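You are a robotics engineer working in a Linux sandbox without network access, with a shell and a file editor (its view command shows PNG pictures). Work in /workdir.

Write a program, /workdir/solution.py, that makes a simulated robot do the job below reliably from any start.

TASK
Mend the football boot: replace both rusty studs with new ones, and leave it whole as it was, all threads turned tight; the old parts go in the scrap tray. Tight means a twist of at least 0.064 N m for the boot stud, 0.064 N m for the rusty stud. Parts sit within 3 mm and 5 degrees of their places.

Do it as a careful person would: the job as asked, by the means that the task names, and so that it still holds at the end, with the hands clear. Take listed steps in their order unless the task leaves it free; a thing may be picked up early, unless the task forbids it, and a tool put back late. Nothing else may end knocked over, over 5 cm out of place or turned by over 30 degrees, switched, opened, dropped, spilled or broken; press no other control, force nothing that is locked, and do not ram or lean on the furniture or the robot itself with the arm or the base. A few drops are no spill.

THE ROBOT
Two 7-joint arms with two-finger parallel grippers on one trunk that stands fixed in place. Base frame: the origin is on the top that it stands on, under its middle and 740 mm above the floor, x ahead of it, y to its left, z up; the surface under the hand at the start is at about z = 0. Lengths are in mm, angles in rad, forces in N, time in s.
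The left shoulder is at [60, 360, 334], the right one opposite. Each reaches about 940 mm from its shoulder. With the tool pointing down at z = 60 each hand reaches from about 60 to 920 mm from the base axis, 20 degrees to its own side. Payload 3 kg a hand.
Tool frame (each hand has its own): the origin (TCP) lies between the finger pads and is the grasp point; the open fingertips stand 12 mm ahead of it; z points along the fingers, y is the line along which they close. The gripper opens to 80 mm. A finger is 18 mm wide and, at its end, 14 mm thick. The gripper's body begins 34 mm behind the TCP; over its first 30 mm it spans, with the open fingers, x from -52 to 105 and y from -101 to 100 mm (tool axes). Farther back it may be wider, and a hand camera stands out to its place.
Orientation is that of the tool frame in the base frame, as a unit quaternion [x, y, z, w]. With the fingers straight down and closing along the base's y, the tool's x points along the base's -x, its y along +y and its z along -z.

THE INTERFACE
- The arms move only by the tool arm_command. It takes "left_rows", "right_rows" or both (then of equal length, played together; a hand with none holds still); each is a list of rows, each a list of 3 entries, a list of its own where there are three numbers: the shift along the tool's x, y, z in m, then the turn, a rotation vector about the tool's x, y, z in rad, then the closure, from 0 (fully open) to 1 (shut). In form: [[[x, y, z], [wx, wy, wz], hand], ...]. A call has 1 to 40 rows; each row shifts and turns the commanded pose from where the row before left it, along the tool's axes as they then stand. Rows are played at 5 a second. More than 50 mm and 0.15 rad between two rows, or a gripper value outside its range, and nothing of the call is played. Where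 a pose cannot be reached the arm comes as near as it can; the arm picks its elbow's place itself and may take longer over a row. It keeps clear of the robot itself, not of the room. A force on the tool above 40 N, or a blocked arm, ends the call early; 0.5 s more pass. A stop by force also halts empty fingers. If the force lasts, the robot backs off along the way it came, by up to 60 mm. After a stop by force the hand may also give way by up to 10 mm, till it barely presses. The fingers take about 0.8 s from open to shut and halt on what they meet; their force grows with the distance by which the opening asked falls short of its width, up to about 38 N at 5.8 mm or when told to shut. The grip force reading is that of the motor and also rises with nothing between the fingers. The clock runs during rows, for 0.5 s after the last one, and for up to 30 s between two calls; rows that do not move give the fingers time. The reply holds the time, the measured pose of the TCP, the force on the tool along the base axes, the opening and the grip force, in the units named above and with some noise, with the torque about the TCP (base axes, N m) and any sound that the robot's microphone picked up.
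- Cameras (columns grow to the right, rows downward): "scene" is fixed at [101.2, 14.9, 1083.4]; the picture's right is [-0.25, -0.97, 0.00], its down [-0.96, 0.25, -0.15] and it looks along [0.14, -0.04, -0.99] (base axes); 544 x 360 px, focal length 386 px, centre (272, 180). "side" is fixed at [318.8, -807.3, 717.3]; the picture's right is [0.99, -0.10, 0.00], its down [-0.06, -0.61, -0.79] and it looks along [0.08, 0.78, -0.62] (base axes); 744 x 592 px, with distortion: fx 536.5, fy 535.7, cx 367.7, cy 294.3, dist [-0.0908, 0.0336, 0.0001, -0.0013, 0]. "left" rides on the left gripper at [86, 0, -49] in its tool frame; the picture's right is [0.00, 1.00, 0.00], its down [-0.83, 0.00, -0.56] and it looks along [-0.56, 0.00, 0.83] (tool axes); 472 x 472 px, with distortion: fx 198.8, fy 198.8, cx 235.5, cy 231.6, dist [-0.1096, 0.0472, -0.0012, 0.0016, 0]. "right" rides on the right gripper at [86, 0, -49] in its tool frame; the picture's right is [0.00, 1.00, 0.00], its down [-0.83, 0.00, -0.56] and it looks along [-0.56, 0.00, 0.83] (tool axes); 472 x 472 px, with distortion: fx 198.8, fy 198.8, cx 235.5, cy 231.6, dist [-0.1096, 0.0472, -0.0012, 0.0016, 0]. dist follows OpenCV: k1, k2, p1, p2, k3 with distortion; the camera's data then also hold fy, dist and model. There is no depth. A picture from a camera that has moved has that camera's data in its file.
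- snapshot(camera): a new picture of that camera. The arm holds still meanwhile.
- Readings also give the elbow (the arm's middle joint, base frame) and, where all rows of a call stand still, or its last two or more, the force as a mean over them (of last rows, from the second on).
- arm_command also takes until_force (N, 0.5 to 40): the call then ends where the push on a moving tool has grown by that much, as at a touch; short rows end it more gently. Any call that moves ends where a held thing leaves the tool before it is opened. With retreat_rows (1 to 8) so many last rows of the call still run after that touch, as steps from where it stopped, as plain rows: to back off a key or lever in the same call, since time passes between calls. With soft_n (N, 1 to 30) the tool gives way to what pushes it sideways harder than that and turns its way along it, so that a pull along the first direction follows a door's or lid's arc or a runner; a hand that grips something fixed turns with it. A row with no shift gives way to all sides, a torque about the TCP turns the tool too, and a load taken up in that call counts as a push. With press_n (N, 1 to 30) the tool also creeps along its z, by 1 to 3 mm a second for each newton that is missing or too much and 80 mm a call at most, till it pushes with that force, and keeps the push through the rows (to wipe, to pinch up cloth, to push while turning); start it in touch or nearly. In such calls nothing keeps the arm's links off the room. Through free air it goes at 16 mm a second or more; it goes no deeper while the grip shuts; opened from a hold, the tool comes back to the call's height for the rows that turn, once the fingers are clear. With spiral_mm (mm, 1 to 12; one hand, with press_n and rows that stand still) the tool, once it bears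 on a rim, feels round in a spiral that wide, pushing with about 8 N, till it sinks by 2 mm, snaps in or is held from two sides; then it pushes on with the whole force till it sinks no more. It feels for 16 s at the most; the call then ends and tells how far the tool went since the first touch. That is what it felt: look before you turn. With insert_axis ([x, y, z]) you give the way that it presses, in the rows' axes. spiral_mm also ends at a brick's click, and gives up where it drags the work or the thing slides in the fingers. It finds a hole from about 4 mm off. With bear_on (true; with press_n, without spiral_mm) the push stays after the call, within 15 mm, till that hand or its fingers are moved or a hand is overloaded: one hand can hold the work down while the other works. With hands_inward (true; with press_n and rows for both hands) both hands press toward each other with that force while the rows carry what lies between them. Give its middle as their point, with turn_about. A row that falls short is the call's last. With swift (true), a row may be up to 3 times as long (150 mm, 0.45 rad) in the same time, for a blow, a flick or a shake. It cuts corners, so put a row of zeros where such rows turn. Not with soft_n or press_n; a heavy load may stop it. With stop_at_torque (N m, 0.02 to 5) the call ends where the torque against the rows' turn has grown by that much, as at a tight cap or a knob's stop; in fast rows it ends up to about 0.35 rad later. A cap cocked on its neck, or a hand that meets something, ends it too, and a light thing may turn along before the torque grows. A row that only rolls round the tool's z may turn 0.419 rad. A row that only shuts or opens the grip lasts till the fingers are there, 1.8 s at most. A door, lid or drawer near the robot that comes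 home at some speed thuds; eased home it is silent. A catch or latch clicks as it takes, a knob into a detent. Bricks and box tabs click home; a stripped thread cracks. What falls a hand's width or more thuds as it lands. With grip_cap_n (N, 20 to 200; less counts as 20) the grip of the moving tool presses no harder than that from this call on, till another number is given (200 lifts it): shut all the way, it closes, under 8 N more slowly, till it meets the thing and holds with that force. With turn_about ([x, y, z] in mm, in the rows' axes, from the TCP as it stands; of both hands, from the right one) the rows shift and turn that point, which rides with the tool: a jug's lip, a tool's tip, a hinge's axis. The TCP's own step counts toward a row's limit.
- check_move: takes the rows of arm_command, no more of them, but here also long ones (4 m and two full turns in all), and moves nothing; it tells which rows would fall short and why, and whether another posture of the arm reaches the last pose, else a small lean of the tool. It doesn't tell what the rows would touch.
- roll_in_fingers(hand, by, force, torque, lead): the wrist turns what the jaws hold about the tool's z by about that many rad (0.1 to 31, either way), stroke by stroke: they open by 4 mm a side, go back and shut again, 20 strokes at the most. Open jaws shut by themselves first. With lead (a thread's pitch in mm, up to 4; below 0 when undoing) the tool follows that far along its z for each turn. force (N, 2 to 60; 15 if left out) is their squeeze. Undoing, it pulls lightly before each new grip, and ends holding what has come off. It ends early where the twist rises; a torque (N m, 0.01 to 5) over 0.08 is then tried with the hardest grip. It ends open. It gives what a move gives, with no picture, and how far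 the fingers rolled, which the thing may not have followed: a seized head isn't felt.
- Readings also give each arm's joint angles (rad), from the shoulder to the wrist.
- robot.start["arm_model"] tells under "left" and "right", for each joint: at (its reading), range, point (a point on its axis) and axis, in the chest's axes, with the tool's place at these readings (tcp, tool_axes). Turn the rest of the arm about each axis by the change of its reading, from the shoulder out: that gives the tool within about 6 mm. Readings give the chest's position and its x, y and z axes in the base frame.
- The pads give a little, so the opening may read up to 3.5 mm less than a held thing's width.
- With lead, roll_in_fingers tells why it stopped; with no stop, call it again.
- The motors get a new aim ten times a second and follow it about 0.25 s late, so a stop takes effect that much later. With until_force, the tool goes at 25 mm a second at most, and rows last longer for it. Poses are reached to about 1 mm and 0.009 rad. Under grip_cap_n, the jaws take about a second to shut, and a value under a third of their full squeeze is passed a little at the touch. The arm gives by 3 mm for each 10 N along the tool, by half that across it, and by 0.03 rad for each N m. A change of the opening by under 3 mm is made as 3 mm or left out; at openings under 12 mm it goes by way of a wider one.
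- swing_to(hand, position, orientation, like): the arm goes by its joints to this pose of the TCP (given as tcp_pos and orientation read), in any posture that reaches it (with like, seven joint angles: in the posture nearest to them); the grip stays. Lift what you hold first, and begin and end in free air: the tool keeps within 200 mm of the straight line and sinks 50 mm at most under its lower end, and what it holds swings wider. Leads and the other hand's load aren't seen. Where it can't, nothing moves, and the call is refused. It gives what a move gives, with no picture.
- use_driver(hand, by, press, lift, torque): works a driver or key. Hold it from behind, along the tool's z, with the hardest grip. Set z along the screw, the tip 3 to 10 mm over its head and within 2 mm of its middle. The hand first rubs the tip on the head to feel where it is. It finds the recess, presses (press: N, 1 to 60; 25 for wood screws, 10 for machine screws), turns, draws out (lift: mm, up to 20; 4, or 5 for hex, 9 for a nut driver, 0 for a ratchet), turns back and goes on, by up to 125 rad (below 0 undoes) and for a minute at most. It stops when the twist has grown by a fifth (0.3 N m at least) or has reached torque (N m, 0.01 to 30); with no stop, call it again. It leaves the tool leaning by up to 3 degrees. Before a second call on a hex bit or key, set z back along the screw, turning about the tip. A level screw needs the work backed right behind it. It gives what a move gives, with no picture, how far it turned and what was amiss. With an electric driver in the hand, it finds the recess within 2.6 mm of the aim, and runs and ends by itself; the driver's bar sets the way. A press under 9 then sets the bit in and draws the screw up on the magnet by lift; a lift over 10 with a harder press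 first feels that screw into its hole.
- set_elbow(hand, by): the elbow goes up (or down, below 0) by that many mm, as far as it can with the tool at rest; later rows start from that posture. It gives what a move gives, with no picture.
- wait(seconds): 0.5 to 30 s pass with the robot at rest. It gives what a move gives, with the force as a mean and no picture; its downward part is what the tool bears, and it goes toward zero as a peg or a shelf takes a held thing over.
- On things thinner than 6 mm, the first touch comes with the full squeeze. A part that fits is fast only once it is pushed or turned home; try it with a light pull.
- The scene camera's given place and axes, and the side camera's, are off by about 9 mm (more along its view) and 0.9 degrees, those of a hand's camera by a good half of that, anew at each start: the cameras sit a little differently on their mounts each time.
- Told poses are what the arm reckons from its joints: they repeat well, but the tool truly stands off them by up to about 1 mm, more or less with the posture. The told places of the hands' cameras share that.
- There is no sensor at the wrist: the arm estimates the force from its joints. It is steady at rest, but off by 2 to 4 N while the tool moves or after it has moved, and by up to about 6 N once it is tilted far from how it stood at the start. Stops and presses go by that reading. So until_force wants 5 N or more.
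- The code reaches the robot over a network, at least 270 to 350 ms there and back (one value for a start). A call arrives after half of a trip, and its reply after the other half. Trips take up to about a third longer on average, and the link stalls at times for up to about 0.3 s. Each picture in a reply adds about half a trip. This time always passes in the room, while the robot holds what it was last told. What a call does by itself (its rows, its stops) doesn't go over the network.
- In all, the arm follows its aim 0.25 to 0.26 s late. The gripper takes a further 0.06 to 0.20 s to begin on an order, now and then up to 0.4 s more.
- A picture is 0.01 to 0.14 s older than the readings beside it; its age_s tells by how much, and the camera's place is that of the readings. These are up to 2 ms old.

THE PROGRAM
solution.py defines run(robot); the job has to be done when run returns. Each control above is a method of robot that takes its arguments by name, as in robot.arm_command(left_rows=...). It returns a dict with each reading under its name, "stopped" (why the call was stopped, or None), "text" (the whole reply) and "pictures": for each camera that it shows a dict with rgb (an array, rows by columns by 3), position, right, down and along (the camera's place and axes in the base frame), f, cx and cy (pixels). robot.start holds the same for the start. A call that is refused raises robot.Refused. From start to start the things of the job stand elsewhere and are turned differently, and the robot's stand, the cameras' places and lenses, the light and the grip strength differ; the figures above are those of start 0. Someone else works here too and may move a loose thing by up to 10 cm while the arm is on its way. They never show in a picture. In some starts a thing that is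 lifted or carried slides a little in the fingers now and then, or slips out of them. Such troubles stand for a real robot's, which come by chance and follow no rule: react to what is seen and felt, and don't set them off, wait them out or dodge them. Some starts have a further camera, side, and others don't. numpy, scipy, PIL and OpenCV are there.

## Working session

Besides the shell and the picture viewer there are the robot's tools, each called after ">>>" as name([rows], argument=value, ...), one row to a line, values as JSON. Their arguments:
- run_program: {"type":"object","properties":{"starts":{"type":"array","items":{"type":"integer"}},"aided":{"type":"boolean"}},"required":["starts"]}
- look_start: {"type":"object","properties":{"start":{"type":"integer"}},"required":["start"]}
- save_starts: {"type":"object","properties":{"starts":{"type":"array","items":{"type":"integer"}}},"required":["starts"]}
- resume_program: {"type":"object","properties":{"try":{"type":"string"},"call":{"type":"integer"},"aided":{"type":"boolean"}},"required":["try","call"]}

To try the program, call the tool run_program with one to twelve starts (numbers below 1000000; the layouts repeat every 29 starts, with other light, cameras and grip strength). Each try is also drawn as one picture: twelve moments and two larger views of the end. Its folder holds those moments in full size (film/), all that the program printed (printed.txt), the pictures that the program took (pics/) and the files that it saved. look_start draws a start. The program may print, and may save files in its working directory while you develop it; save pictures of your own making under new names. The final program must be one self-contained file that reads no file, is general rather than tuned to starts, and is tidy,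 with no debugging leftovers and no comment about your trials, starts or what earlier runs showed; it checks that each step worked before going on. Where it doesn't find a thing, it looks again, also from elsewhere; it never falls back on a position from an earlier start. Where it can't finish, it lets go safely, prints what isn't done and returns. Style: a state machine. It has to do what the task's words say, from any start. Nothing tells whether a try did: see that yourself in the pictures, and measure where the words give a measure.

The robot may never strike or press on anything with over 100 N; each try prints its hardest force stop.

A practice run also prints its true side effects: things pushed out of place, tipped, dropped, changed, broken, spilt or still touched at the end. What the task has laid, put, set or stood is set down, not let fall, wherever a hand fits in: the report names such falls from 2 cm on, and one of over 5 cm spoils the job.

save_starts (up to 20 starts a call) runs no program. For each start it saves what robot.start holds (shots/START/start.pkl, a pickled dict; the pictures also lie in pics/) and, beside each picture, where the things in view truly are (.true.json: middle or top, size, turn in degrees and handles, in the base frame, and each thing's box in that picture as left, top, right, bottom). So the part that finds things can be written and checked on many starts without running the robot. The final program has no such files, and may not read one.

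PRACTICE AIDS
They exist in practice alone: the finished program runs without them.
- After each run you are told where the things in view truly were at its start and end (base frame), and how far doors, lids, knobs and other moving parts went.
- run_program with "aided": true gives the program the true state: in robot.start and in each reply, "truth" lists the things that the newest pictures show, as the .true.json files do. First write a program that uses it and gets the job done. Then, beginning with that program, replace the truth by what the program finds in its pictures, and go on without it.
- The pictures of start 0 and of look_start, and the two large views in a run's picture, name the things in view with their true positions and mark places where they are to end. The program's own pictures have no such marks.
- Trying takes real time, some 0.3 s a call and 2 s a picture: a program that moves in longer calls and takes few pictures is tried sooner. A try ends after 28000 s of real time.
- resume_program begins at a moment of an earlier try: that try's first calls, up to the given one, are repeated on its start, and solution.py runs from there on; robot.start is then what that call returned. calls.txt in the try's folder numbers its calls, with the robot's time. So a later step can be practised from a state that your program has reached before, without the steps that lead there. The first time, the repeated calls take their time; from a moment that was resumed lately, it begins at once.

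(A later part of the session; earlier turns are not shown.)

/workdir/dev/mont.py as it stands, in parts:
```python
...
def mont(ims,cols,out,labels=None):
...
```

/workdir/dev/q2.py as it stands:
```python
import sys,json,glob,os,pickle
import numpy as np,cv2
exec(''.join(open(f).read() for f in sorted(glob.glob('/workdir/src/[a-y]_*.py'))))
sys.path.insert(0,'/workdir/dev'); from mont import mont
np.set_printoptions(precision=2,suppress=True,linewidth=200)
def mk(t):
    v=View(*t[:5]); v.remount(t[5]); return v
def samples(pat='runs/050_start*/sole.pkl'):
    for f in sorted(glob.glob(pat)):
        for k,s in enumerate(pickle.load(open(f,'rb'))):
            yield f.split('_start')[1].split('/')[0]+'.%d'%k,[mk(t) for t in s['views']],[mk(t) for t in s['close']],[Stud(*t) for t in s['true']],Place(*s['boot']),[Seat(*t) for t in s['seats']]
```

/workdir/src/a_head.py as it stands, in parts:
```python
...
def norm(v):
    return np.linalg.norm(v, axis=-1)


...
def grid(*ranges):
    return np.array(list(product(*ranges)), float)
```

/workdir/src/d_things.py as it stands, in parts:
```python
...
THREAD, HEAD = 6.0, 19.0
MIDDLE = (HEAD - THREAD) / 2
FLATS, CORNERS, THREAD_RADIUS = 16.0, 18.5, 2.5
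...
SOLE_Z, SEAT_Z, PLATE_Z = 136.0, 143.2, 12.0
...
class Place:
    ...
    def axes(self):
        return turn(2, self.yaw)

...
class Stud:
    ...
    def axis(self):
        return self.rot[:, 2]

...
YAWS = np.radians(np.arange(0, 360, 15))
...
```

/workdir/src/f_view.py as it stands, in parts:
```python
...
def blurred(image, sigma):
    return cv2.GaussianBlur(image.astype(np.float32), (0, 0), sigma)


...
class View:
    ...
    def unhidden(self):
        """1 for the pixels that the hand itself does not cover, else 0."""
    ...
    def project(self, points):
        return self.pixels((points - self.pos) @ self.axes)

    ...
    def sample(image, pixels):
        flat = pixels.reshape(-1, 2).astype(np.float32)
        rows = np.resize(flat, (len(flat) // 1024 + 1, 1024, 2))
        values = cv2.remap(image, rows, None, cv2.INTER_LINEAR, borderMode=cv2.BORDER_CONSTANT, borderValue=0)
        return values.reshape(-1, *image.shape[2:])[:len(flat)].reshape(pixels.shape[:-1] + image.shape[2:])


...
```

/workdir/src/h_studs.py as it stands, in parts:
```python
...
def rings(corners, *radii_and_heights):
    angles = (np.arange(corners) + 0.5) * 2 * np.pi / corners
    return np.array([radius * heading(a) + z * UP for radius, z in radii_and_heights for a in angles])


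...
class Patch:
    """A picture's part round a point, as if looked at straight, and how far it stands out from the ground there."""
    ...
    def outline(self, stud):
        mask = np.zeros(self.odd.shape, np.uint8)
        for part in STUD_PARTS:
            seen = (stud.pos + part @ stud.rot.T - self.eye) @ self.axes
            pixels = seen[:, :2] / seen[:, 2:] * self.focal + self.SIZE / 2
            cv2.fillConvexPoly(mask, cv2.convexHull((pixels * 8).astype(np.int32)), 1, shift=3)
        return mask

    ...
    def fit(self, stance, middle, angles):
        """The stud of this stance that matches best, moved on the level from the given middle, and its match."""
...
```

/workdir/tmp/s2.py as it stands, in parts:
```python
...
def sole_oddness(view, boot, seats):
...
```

View /workdir/tmp/m.png

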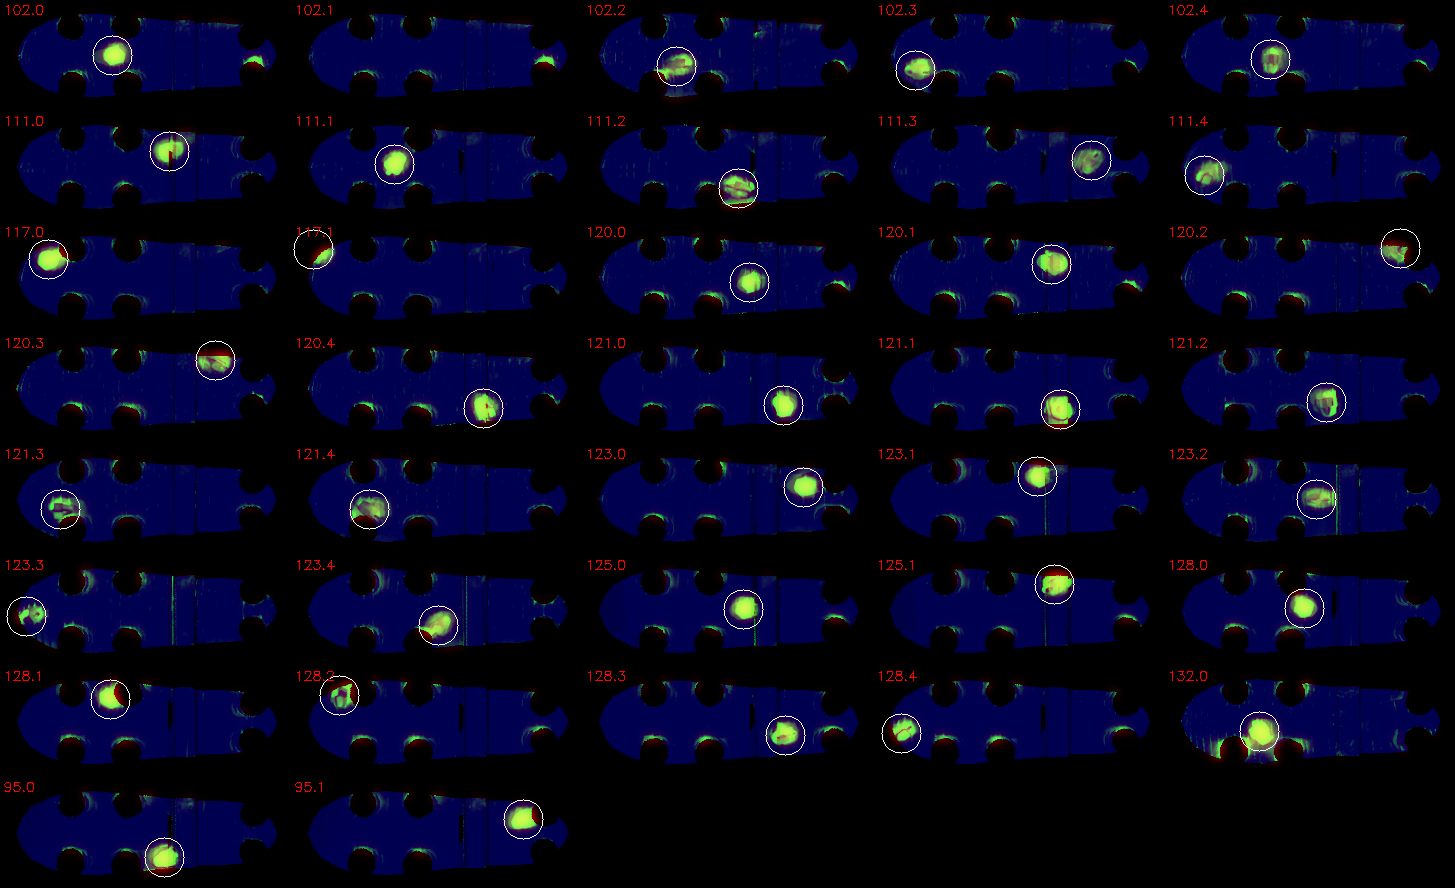

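```bash
cd /workdir; cat > tmp/s3.py <<'EOF'
__name__='x'
exec(open('/workdir/tmp/s2.py').read())
ims=[];labs=[];E=[]
xs,ys=np.arange(-145,146,1.0),np.arange(-55,56,1.0)
for n,(name,views,close,T,boot,seats) in enumerate(samples()):
    P=(boot.pos+grid(xs,ys,(SOLE_Z+8,))@boot.axes.T).reshape(len(xs),len(ys),3).transpose(1,0,2)
    O=S=0
    for v in views:
        odd,seen=sole_oddness(v,boot,seats); px=v.project(P); w=np.clip(150/norm(P-v.pos),0,1)**2
        O=O+v.sample(odd,px)*w; S=S+v.sample(seen,px)*w
    sc=blurred(O,7)/(blurred(S,7)+0.4)
    i,j=np.unravel_index(sc.argmax(),sc.shape); 
    far=np.ones(sc.shape,bool)
    for t in T: far&=norm((P-t.middle)[...,:2])>30
    s='%s best %.2f other %.2f'%(name,sc.max(),sc[far].max())
    if T and close:
        t=T[0]; v=close[0]; m=P[i,j]
        odd,seen=sole_oddness(v,boot,seats)
        patch=Patch(v,m)
        cells = np.moveaxis(np.indices((200,200))[::-1], 0, -1) - 100
        pixels = v.project(m + .25 * cells @ patch.axes[:, :2].T)
        patch.odd,patch.seen=v.sample(odd,pixels),v.sample(seen,pixels)>0.9
        floor=SOLE_Z
        st,ma=max(patch.fit(lying, np.array([*m[:2], floor + FLATS / 2]), YAWS[::3]),patch.fit(on_tip, np.array([*m[:2], floor + HEAD - MIDDLE]), (0, 0.5)), key=lambda fit: fit[1])
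        ang=np.degrees(np.arccos(np.clip(abs(st.axis@t.axis),-1,1)))
        s+=' spot err %s | match %.2f err %s ang %.0f trueaxz %.1f %s'%((m-t.middle)[:2].round(),ma,(st.middle-t.middle).round(1),ang,t.axis[2],'' if st.rusty==t.rusty else 'WRONGKIND')
        rgb=np.ascontiguousarray(v.sample(v.picture['rgb'],pixels)[...,::-1]); o=np.dstack([patch.seen*80,patch.odd*255,patch.odd*255]).astype(np.uint8)
        for S_,c in((t,(0,255,0)),(st,(0,0,255))):
            cs,_=cv2.findContours(patch.outline(S_),cv2.RETR_EXTERNAL,cv2.CHAIN_APPROX_NONE); cv2.drawContours(o,cs,-1,c,1)
        ims.append(cv2.resize(np.hstack([rgb,o]),None,fx=.7,fy=.7)); labs.append(name)
    print(s)
mont(ims,5,'tmp/m.png',labs)
EOF
OMP_NUM_THREADS=1 python3 tmp/s3.py
```

```text
102.0 best 0.64 other 0.23 spot err [1. 1.] | match 0.61 err [ 0.8  1.5 -4. ] ang 90 trueaxz 1.0 
102.1 best 0.23 other 0.23
102.2 best 0.43 other 0.09 spot err [3. 5.] | match 0.62 err [1.5 0.9 1. ] ang 19 trueaxz -0.3 
102.3 best 0.51 other 0.08 spot err [2. 5.] | match 0.41 err [-3.1  9.4  3. ] ang 22 trueaxz -0.1 
102.4 best 0.40 other 0.09 spot err [2. 3.] | match 0.40 err [0.9 7.4 1. ] ang 4 trueaxz 0.0 
111.0 best 0.51 other 0.11 spot err [ 2. -3.] | match 0.72 err [-1.2 -1.6 -2. ] ang 55 trueaxz 0.8 
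111.1 best 0.62 other 0.06 spot err [1. 0.] | match 0.70 err [0.4 0.3 1. ] ang 1 trueaxz 0.0 
111.2 best 0.46 other 0.09 spot err [ 3. -2.] | match 0.48 err [ 1.1 -6.3  1. ] ang 25 trueaxz 0.0 
111.3 best 0.36 other 0.08 spot err [-0. -6.] | match 0.75 err [ 0.6 -0.4  1. ] ang 18 trueaxz -0.3 
111.4 best 0.41 other 0.07 spot err [3. 5.] | match 0.60 err [4.9 1.  3. ] ang 39 trueaxz 0.0 
117.0 best 0.65 other 0.05 spot err [1. 3.] | match 0.62 err [-0.6 -1.3  0. ] ang 72 trueaxz 0.8 
117.1 best 0.37 other 0.05 spot err [-3.  9.] | match 0.75 err [-1.9  1.7  9.5] ang 85 trueaxz -0.1 
120.0 best 0.51 other 0.15 spot err [1. 0.] | match 0.81 err [ 3.   1.7 -4. ] ang 90 trueaxz 1.0 
120.1 best 0.55 other 0.14 spot err [1. 3.] | match 0.76 err [ 2.2  3.2 -3. ] ang 63 trueaxz 0.7 
120.2 best 0.39 other 0.13 spot err [-1. -5.] | match 0.69 err [-1.5 -1.2  3.5] ang 43 trueaxz 0.7 
120.3 best 0.47 other 0.14 spot err [3. 6.] | match 0.55 err [0.7 1.4 1. ] ang 0 trueaxz 0.0 
120.4 best 0.55 other 0.14 spot err [ 1. -0.] | match 0.73 err [-0.6 -0.2 -1. ] ang 3 trueaxz 0.0 
121.0 best 0.60 other 0.08 spot err [0. 0.] | match 0.78 err [ 3.   3.1 -1. ] ang 81 trueaxz 0.7 
121.1 best 0.66 other 0.08 spot err [ 0. -3.] | match 0.62 err [ 3.4 -2.5 -3. ] ang 49 trueaxz 0.7 
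121.2 best 0.39 other 0.07 spot err [6. 0.] | match 0.63 err [4.4 3.8 1. ] ang 55 trueaxz 0.0 
121.3 best 0.29 other 0.07 spot err [4. 2.] | match 0.55 err [3.1 1.1 2. ] ang 18 trueaxz 0.1 
121.4 best 0.41 other 0.06 spot err [1. 4.] | match 0.27 err [1.5 2.4 1. ] ang 32 trueaxz -0.0 
123.0 best 0.57 other 0.10 spot err [1. 1.] | match 0.70 err [ 1.1  0.1 -4. ] ang 90 trueaxz 1.0 
123.1 best 0.58 other 0.13 spot err [2. 0.] | match 0.81 err [ 2.7  0.9 -4. ] ang 90 trueaxz 1.0 
123.2 best 0.44 other 0.14 spot err [2. 5.] | match 0.57 err [ 2.5 -0.9  1. ] ang 0 trueaxz 0.0 
123.3 best 0.31 other 0.15 spot err [4. 7.] | match 0.64 err [2.  1.3 4. ] ang 33 trueaxz -0.4 
123.4 best 0.54 other 0.12 spot err [ 0. -0.] | match 0.66 err [-12.3 -17.6   1. ] ang 11 trueaxz 0.0 
125.0 best 0.62 other 0.13 spot err [1. 2.] | match 0.78 err [ 0.9  0.4 -4. ] ang 90 trueaxz 1.0 
125.1 best 0.66 other 0.12 spot err [3. 2.] | match 0.78 err [ 1.7  2.1 -1. ] ang 55 trueaxz 0.0 
128.0 best 0.60 other 0.13 spot err [ 2. -2.] | match 0.70 err [ 0.8 -1.4 -4. ] ang 90 trueaxz 1.0 
128.1 best 0.61 other 0.13 spot err [4. 0.] | match 0.69 err [ 1.7 -2.8 -1. ] ang 66 trueaxz 0.7 
128.2 best 0.36 other 0.15 spot err [4. 7.] | match 0.69 err [10.  21.3  3. ] ang 49 trueaxz -0.0 
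128.3 best 0.55 other 0.14 spot err [ 3. -1.] | match 0.49 err [4.6 1.2 1. ] ang 85 trueaxz 0.0 
128.4 best 0.47 other 0.15 spot err [3. 0.] | match 0.57 err [3.3 0.5 8.5] ang 84 trueaxz -0.1 
132.0 best 0.72 other 0.24 spot err [ 2. -1.] | match 0.57 err [-2.4 -4.1  1. ] ang 26 trueaxz 0.0 
95.0 best 0.66 other 0.09 spot err [-2. -2.] | match 0.80 err [-1.6 -3.5  1. ] ang 62 trueaxz 0.0 
95.1 best 0.64 other 0.10 spot err [ 1. -0.] | match 0.65 err [-0.8 -3.   1. ] ang 55 trueaxz -0.3 
```

View /workdir/tmp/m.png

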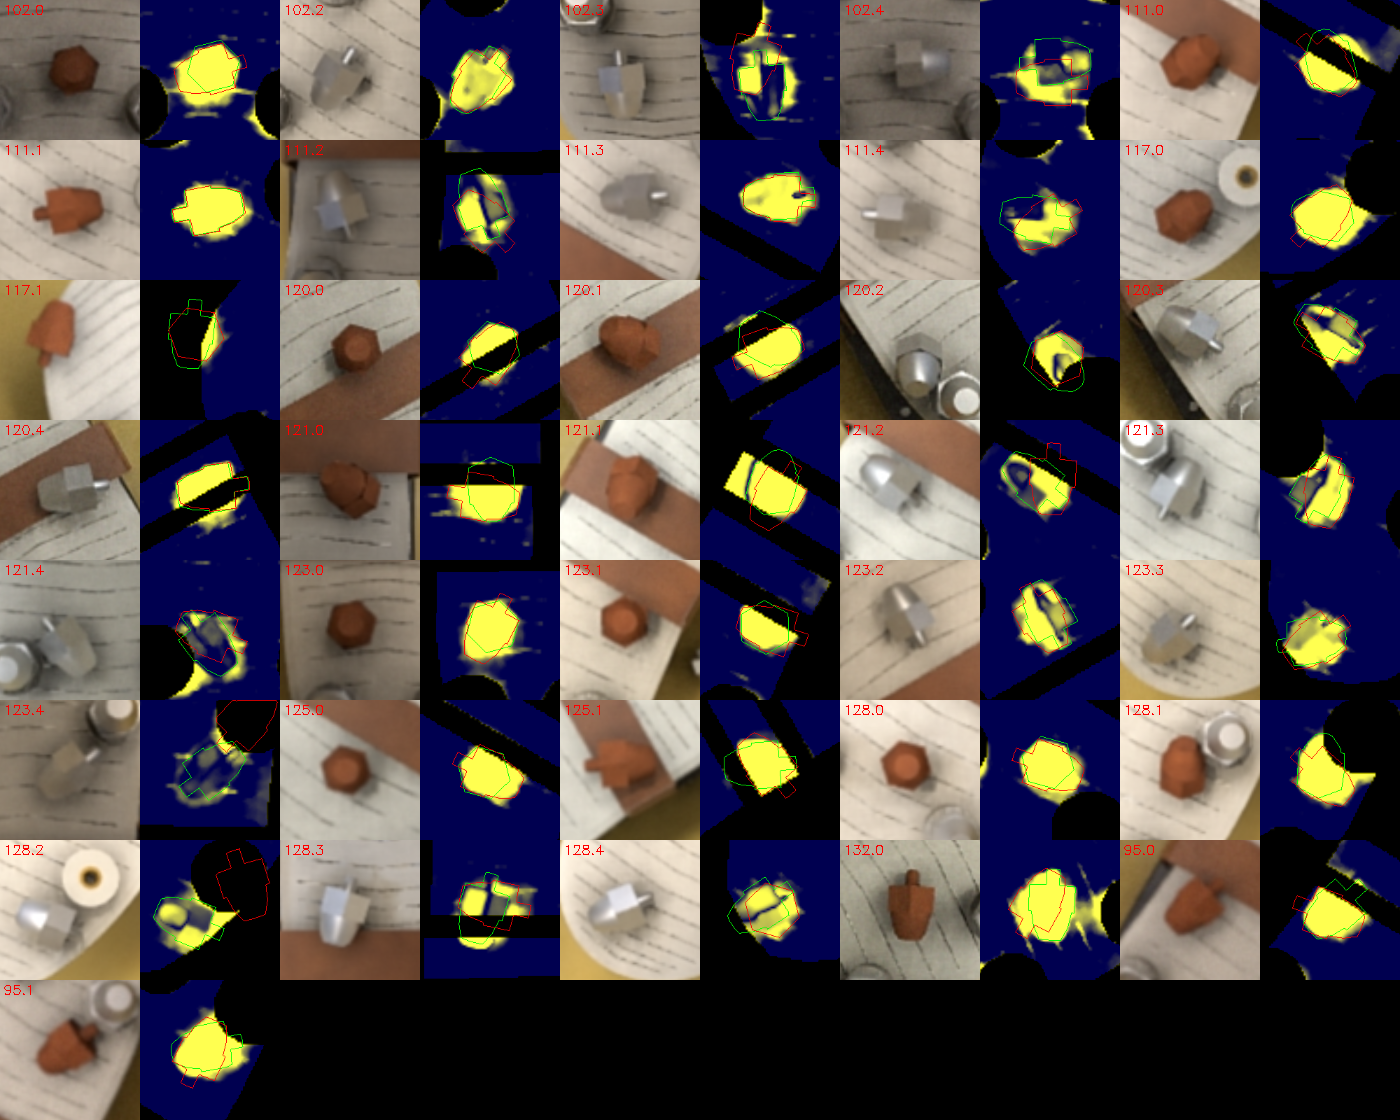

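```bash
cd /workdir; cat src/c_plan.py; sed -n 1,400p src/b_arm.py | grep -n "def \|^class " ; cat > tmp/s4.py <<'EOF'
__name__='x'
exec(open('/workdir/tmp/s2.py').read())
R={}
def hole(views, seat):
    middles = seat + grid((-2, 0, 2), (-2, 0, 2), (0,))[:, None]
    total, weight = 0.0, 0.1
    for view in views:
        ring, hole = (view.project(middles + rings(8, (radius, 0))) for radius in (7.5, 1))
        seen = view.sample(view.unhidden(), ring).min()
        total += seen * (view.sample(view.light, ring).min(1) - view.sample(view.light, hole).mean(1)).max()
        weight += seen
    return total / weight
for n,(name,views,close,T,boot,seats) in enumerate(samples()):
    for s in seats: R.setdefault(s.stud,[]).append(hole(views,s.pos))
for k,v in R.items(): print(k,len(v),np.percentile(v,[0,5,50,95,100]))
EOF
OMP_NUM_THREADS=1 python3 tmp/s4.py
```

```text
# ---------------------------------------------------------------- planning

FREE_AIR = 20.0
STEP = 12.0
STEPS = STEP * unit([d for d in grid((-1, 0, 1), (-1, 0, 1), (0, 1, 2)) if d.any() and tuple(d) != (0, 0, 2)])


@dataclass
class Goal:
    """A tool pose to work at. The tool leaves it straight along one of the ways out, and goes on slowly
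    for the standoff at least. Sweep is how far the work there rolls the hand."""
    pos: np.ndarray
    rot: np.ndarray
    cost: float = 0.0
    opening: float = 30.0
    ways_out: tuple = (UP,)
    standoff: float = 48.0
    sweep: float = 0.0
    note: object = None


@dataclass
class Approach:
    """A path of tool poses from free air to a goal, and the posture in which to begin it."""
    room: Room
    goal: Goal
    path: list
    q: np.ndarray
    cost: float


def shortage(room, wanted):
    """A cost that grows as the room shrinks, and is infinite where there is none."""
    return np.where(room < 0, np.inf, 3 * np.clip(1 - room / wanted, 0, None) ** 2)


def strain(room, q):
    return shortage(room.arm_room(q), 35) + 1.3 * shortage(joint_room(q) - 0.05, 0.3)


def escape(room, goal, q, breadth=6):
    """Steps from the goal into free air by the roomiest way; None if there is none."""
    ways = [(0.0, 0.0, [(goal.pos, goal.rot)], q, way_out) for way_out in goal.ways_out]
    for count in range(28):
        options = []
        for spent, worst, path, q, last in ways:
            pos, rot = path[-1]
            gone = norm(pos - goal.pos)
            if gone > goal.standoff - 1 and room.air(q[None], goal.opening)[0] > FREE_AIR + max(22 - count, 3):
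                return Approach(room, goal, path[::-1], q, worst + 0.02 * count)
            moves = [(STEP * last, rot, 0.0)]
            if count > 1:
                moves += [(STEP * last, turn(axis, angle) @ rot, 0.12) for axis in range(3) for angle in (-0.07, 0.07)]
                moves += [(step, rot, 0.2 * (1 - step @ last / STEP)) for step in STEPS]
            options += [(spent + effort + 0.5 * (1 - step[2] / STEP), worst, path, q, step, pos + step, turned)
                        for step, turned, effort in moves if norm(pos + step - goal.pos) > gone + 3]
        if not options:
            break
        spent, worst, paths, qs, steps, places, rots = zip(*options)
        qs, miss = follow(room.hand, np.array(qs), np.array(places), np.array(rots))
        cost = shortage(room.tool_room(np.array(places), np.array(rots), goal.opening), 20) + strain(room, qs)
        cost[miss > 1] = np.inf
        ways = []
        for i in np.argsort(cost + spent):
            wanted = np.isfinite(cost[i]) and len(ways) < breadth
            if wanted and all(np.abs(qs[i] - way[3]).max() > 0.02 for way in ways):
                ways.append((spent[i] + cost[i], max(worst[i], cost[i]), paths[i] + [(places[i], rots[i])], qs[i],
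                             unit(steps[i])))
    return None


def over_sweep(cost_at, sweep):
    """The worst cost while the hand rolls to both sides. It can make do with the inner half of the sweep."""
    shares = np.linspace(-1, 1, 9) if sweep else [0.0]
    return np.max([np.minimum(cost_at(share * sweep), np.inf if abs(share) <= 0.5 else 4.5) for share in shares], 0)


def footholds(room, goals, q_now, count):
    """The most promising goals that this arm can stand at, as (least cost, own cost, goal, posture)."""
    tight = over_sweep(lambda roll: shortage(room.goal_room(goals, roll), 20), goals[0].sweep)
    found = []
    for i in np.argsort(tight + [goal.cost for goal in goals])[:600]:
        if len(found) >= count or not np.isfinite(tight[i]):
            break
        q = postures(room.hand, goals[i].pos, goals[i].rot)
        q = q[joint_room(q) > 0.06]
        if len(q):
            own = goals[i].cost + 0.25 * np.abs(q[:, 2]) + 0.4 * q[:, 4] ** 2 + 0.1 * np.abs(q - q_now).max(-1)
            least = own + tight[i] + over_sweep(lambda roll: strain(room, q + roll * np.eye(7)[6]), goals[i].sweep)
            best = least.argmin()
            if np.isfinite(least[best]):
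                found.append((least[best], own[best], goals[i], q[best]))
    return found


def approaches(rooms, goals, q_now, count=3):
    """The best few ways to any of the goals; rooms holds (room, extra cost), q_now each hand's posture."""
    holds = [(least + extra, own + extra, room, goal, q) for room, extra in rooms
             for least, own, goal, q in footholds(room, goals, q_now[room.hand], 40)]
    found = []
    for tried, (least, own, room, goal, q) in enumerate(sorted(holds, key=lambda hold: hold[0])):
        if tried > 40 or len(found) >= count and (least > found[0].cost - 0.3 or tried > 12):
            break
        approach = escape(room, goal, q)
        if approach and route(room, q_now[room.hand], approach.q, goal.opening):
            approach.cost = max(least, approach.cost + own)
            found = sorted(found + [approach], key=lambda a: a.cost)
    return found


def rests(hand, prisms):
    """The resting postures that have room, or else the one that has most."""
    air = Room(hand, prisms, PARKED[0]).air(PARKED, 30.0)
    return PARKED[air >= min(air.max(), FREE_AIR + 10)]


def ways_to(goals, prisms, hands, q_now):
    """Approaches in the order in which to try them; hands tells what using each hand costs extra.
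    The idle arm rests in whichever posture leaves most room."""
    if not goals:
        return []
    rooms = [[Room(hand, prisms, q) for q in rests(other_hand(hand), prisms)] for hand in hands]
    found = approaches([(each[0], hands[each[0].hand]) for each in rooms], goals, q_now)
    if not found or found[0].cost > 4:
        found += approaches([(room, hands[room.hand] + 0.3) for each in rooms for room in each[1:]], goals, q_now)
    return sorted(found, key=lambda approach: approach.cost)


def route(room, q_from, q_to, opening):
    """Postures to pass through, joined by straight lines of the joints in free air; None if there are none."""
    def line(a, b):
        return np.linspace(a, b, int(np.abs(b - a).max() / 0.06) + 3)

    def advance(a, b):
        """How far the line from a to b runs in free air."""
        q = line(a, b)
        free = room.air(q, opening) >= np.minimum(FREE_AIR, leeway + 30 * np.abs(q - q_from).max(-1))
        return b if free.all() else q[max(free.argmin() - 2, 0)]

    def grow(tree, aim):
        path = min(tree, key=lambda path: norm(path[-1] - aim))
        end = advance(path[-1], aim)
        if norm(end - path[-1]) > 0.05:
            tree.append(path + [end])
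        return path + [end]

    def detour():
        """Grows trees of paths from both ends, toward random postures and toward each other, till they meet."""
        random, trees = np.random.default_rng(0), ([[q_from]], [[q_to]])
        for count in range(200):
            shares = random.dirichlet((0.5, 0.5, 0.4), 7)
            aim = (shares * np.array([q_from, q_to, PARKED[0]]).T).sum(-1) + random.normal(0, 0.1 + count / 400, 7)
            path = grow(trees[count % 2], aim.clip(JOINT_LOW + 0.12, JOINT_HIGH - 0.12))
            other = grow(trees[1 - count % 2], path[-1])
            if other[-1] is path[-1]:
                return (path + other[-2::-1])[::1 - count % 2 * 2]
        return None

    def shortened(path):
        for far in range(len(path) - 1, 0, -1):
            if far == 1 or advance(path[0], path[far]) is path[far]:
                return [path[far]] + shortened(path[far:])
        return []

    def split(a, b):
        """Pieces so short that the tool stays near the straight line in each."""
        pos = tool_pose(room.hand, line(a, b))[0]
        bulge = norm(pos - np.linspace(pos[0], pos[-1], len(pos))).max()
        if bulge < 90 and pos[:, 2].min() > min(pos[0, 2], pos[-1, 2]) - 25:
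            return [b]
        return split(a, (a + b) / 2) + split((a + b) / 2, b)

    leeway = room.air(q_from[None], opening)[0] - 3
    vias = [q_to] if advance(q_from, q_to) is q_to else shortened(detour() or [])
    return [q for a, b in zip([q_from] + vias, vias) for q in split(a, b)] or None


25:def other_hand(hand):
29:def link_frames(q):
43:def mirrored(hand, pos, rot):
48:def tool_pose(hand, q):
53:def link_balls(hand, q):
60:def postures(hand, pos, rot, count=48):
85:def joint_room(q):
89:def follow(hand, q, pos, rot):
103:def balls(points, radius):
123:class Prism:
130:    def distance(self, points):
137:def prism(xs, ys, zs, radius=0.0, at=(0, 0, 0), axes=np.eye(3)):
143:def post(at, radius, top):
157:class Room:
161:    def __init__(self, hand, prisms, other_q):
171:    def _gap(prisms, centres, radii, far=60.0):
182:    def _ball_gap(centres, radii, others, other_radii):
187:    def _placed(self, shape, pos, rot, opening=0.0):
191:    def _part_room(self, part, centres, radii):
196:    def tool_room(self, pos, rot, opening):
205:    def goal_room(self, goals, roll=0.0):
210:    def arm_room(self, q):
222:    def air(self, q, opening):
missing 55 [0.76 0.84 1.2  1.64 1.72]
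good 148 [-0.42 -0.26 -0.12 -0.03 -0.01]
rusty 19 [-0.28 -0.27 -0.06  0.2   0.21]
```

```bash
cd /workdir; sed -n 95,229p src/b_arm.py
```

```text
        jacobian = np.concatenate([np.cross(hinge, origins[:, 6:] - origins), 300 * hinge], 2)
        twist = Rotation.from_matrix(rot @ axes[:, 6].transpose(0, 2, 1)).as_rotvec()
        miss = np.concatenate([pos - origins[:, 6], 300 * twist], 1)
        normal = jacobian.transpose(0, 2, 1) @ jacobian + 25 * np.eye(6)
        q = q + (jacobian @ np.linalg.solve(normal, miss[..., None]))[..., 0]
    return q, norm(miss)


def balls(points, radius):
    return np.column_stack([points, np.full(len(points), float(radius))])


# Balls (x, y, z, radius) that cover the shut fingers and the rest of the hand, in the tool frame.
FINGER_BALLS = np.vstack([
    balls(grid((-8, 0, 8), (-13, -7, -1, 1, 7, 13), (11, 2, -6)), 1),
    *[balls(grid((-4, 4), (-y, y), (z,)), 7) for y, z in ((11, -12), (16, -21), (20, -30))]])
HAND_BALLS = np.vstack([
    balls(grid((-10, 10), np.linspace(-90, 90, 11), (-46,)), 12),
    balls([(side * (14 - abs(y) / 15), y, z) for side, y, z in grid((-1, 1), np.linspace(-88, 88, 9), (-68, -97))], 16),
    balls(grid((-46,), (-13, 0, 13), (-52, -65, -78)), 6.5),
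    balls(np.array([(x, y, z) for y in (-9, 9) for x, z in ((82, -65), (94, -55), (106, -69), (93, -79))]), 5),
    [(93, 0, -67, 14), (65, 0, -80, 8), (45, 0, -88, 8), (0, 0, -130, 46), (0, 0, -165, 46),
     (0, -62, -138, 32), (0, 70, -118, 12), (0, 96, -112, 14)]])


# ---------------------------------------------------------------- obstacles

@dataclass
class Prism:
    """A box whose edges along its own z axis are rounded."""
    centre: np.ndarray
    half: tuple
    radius: float = 0.0
    axes: np.ndarray = field(default_factory=lambda: np.eye(3))

    def distance(self, points):
        d = np.abs((points - self.centre) @ self.axes) - self.half
        x, y, z = d[..., 0] + self.radius, d[..., 1] + self.radius, d[..., 2]
        side = np.hypot(np.maximum(x, 0), np.maximum(y, 0)) + np.minimum(np.maximum(x, y), 0) - self.radius
        return np.hypot(np.maximum(side, 0), np.maximum(z, 0)) + np.minimum(np.maximum(side, z), 0)


def prism(xs, ys, zs, radius=0.0, at=(0, 0, 0), axes=np.eye(3)):
    """The prism between these limits, in a frame with origin at and these axes."""
    limits = np.array([xs, ys, zs], float)
    return Prism(at + axes @ limits.mean(1), tuple(np.diff(limits)[:, 0] / 2), radius, axes)


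def post(at, radius, top):
    return prism((-radius, radius), (-radius, radius), (0, top), radius, at=np.array([at[0], at[1], 0]))


ROBOT_FIXED = [
    post((0, 0), 50, 48), post((0, 0), 38, 95), prism((-100, 64), (-21, 21), (95, 101), 4),
    prism((-21, 21), (-20, 20), (0, 1000), 15, at=np.array([-10, 0, 104]), axes=turn(1, -0.18)),
    *[part for y in (-360, 360) for part in (
        prism((-75, 128), (y - 68, y + 68), (0, 70), 60), prism((-75, 120), (y - 60, y + 60), (0, 145), 58),
        prism((-95, 135), (y - 97, y + 97), (0, 22), 45))]]
# The robot by itself keeps well away from the feet of its arms.
KEPT_CLEAR = ROBOT_FIXED + [post(SHOULDER * MIRROR[hand], *size) for hand in HANDS for size in ((97, 135), (84, 165))]


class Room:
    """What one arm has to keep clear of: the bench, prisms, the other arm and itself."""
    NEEDED = {"fingers": 1.0, "hand": 3.0, "arm": 14.0, "robot": 10.0}

    def __init__(self, hand, prisms, other_q):
        self.hand, self.prisms, self.other_q = hand, prisms, other_q
        other = other_hand(hand)
        pos, rot = tool_pose(other, other_q)
        tool = np.array([(0, y, -60, 55) for y in (-60, 0, 60)] + [(0, y, 0, 35) for y in (-35, 35)]
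                        + [(85, 0, -67, 30), (0, 0, -140, 70)], float)
        self.other = np.vstack([np.column_stack([link_balls(other, other_q), LINK_BALLS[:, 4]]),
                                np.column_stack([pos + tool[:, :3] @ rot.T, tool[:, 3]])])

    @staticmethod
    def _gap(prisms, centres, radii, far=60.0):
        middle = centres.mean(-2)
        extent = (norm(centres - middle[:, None]) + radii).max(-1)
        gap = np.full(len(centres), far)
        for p in prisms:
            near = p.distance(middle) - extent < far
            if near.any():
                gap[near] = np.minimum(gap[near], (p.distance(centres[near]) - radii).min(-1))
        return gap

    @staticmethod
    def _ball_gap(centres, radii, others, other_radii):
        square = ((centres ** 2).sum(-1)[..., None] + (others ** 2).sum(-1)[..., None, :]
                  - 2 * centres @ others.swapaxes(-1, -2))
        return (np.sqrt(np.maximum(square, 0)) - radii[:, None] - other_radii).min((-1, -2))

    def _placed(self, shape, pos, rot, opening=0.0):
        spread = np.reshape(opening, (-1, 1, 1)) / 2 * np.sign(shape[:, :3]) * [0, 1, 0]
        return pos[:, None] + ((shape[:, :3] + spread) * MIRROR[self.hand]) @ rot.swapaxes(-1, -2), shape[:, 3]

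    def _part_room(self, part, centres, radii):
        robot = np.minimum(self._gap(KEPT_CLEAR, centres, radii),
                           self._ball_gap(centres, radii, self.other[:, :3], self.other[:, 3]))
        return np.minimum(self._gap(self.prisms, centres, radii) - self.NEEDED[part], robot - self.NEEDED["robot"])

    def tool_room(self, pos, rot, opening):
        """Clearance beyond what is needed, for many tool poses. The bench top counts only where it is too near."""
        room = np.full(len(pos), np.inf)
        for part, shape, spread in (("fingers", FINGER_BALLS, opening), ("hand", HAND_BALLS, 0.0)):
            centres, radii = self._placed(shape, pos, rot, spread)
            above = (centres[..., 2] - radii).min(-1) - self.NEEDED[part]
            room = np.minimum.reduce([room, np.where(above < 0, above, np.inf), self._part_room(part, centres, radii)])
        return room

    def goal_room(self, goals, roll=0.0):
        pos, rot, opening = (np.array([getattr(goal, name) for goal in goals]) for name in ("pos", "rot", "opening"))
        return np.concatenate([self.tool_room(pos[some], rot[some] @ turn(2, roll), opening[some])
                               for some in np.array_split(np.arange(len(goals)), len(goals) // 200 + 1)])

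    def arm_room(self, q):
        """Clearance of the links beyond what is needed, for many postures."""
        links, radii = link_balls(self.hand, q), LINK_BALLS[:, 4]
        hand, hand_radii = self._placed(HAND_BALLS, *tool_pose(self.hand, q))
        own = np.minimum.reduce([
            self._ball_gap(hand, hand_radii, links[:, COLUMN], radii[COLUMN]),
            self._ball_gap(links[:, -8:], radii[-8:], links[:, COLUMN], radii[COLUMN]),
            self._ball_gap(hand[:, :-5], hand_radii[:-5], links[:, FOREARM], radii[FOREARM])])
        above = (links[:, MOVING, 2] - radii[MOVING]).min(-1) - self.NEEDED["arm"]
        return np.minimum.reduce([own - self.NEEDED["robot"], above,
                                  self._part_room("arm", links[:, MOVING], radii[MOVING])])

    def air(self, q, opening):
        """How freely these postures may be passed through at speed."""
        pos, rot = tool_pose(self.hand, q)
        hand, radii = self._placed(np.vstack([FINGER_BALLS, HAND_BALLS]), pos, rot)
        above = (hand[..., 2] - radii).min(-1) - 15
        return np.minimum.reduce([self.tool_room(pos, rot, opening), above, self.arm_room(q) + 12])
```

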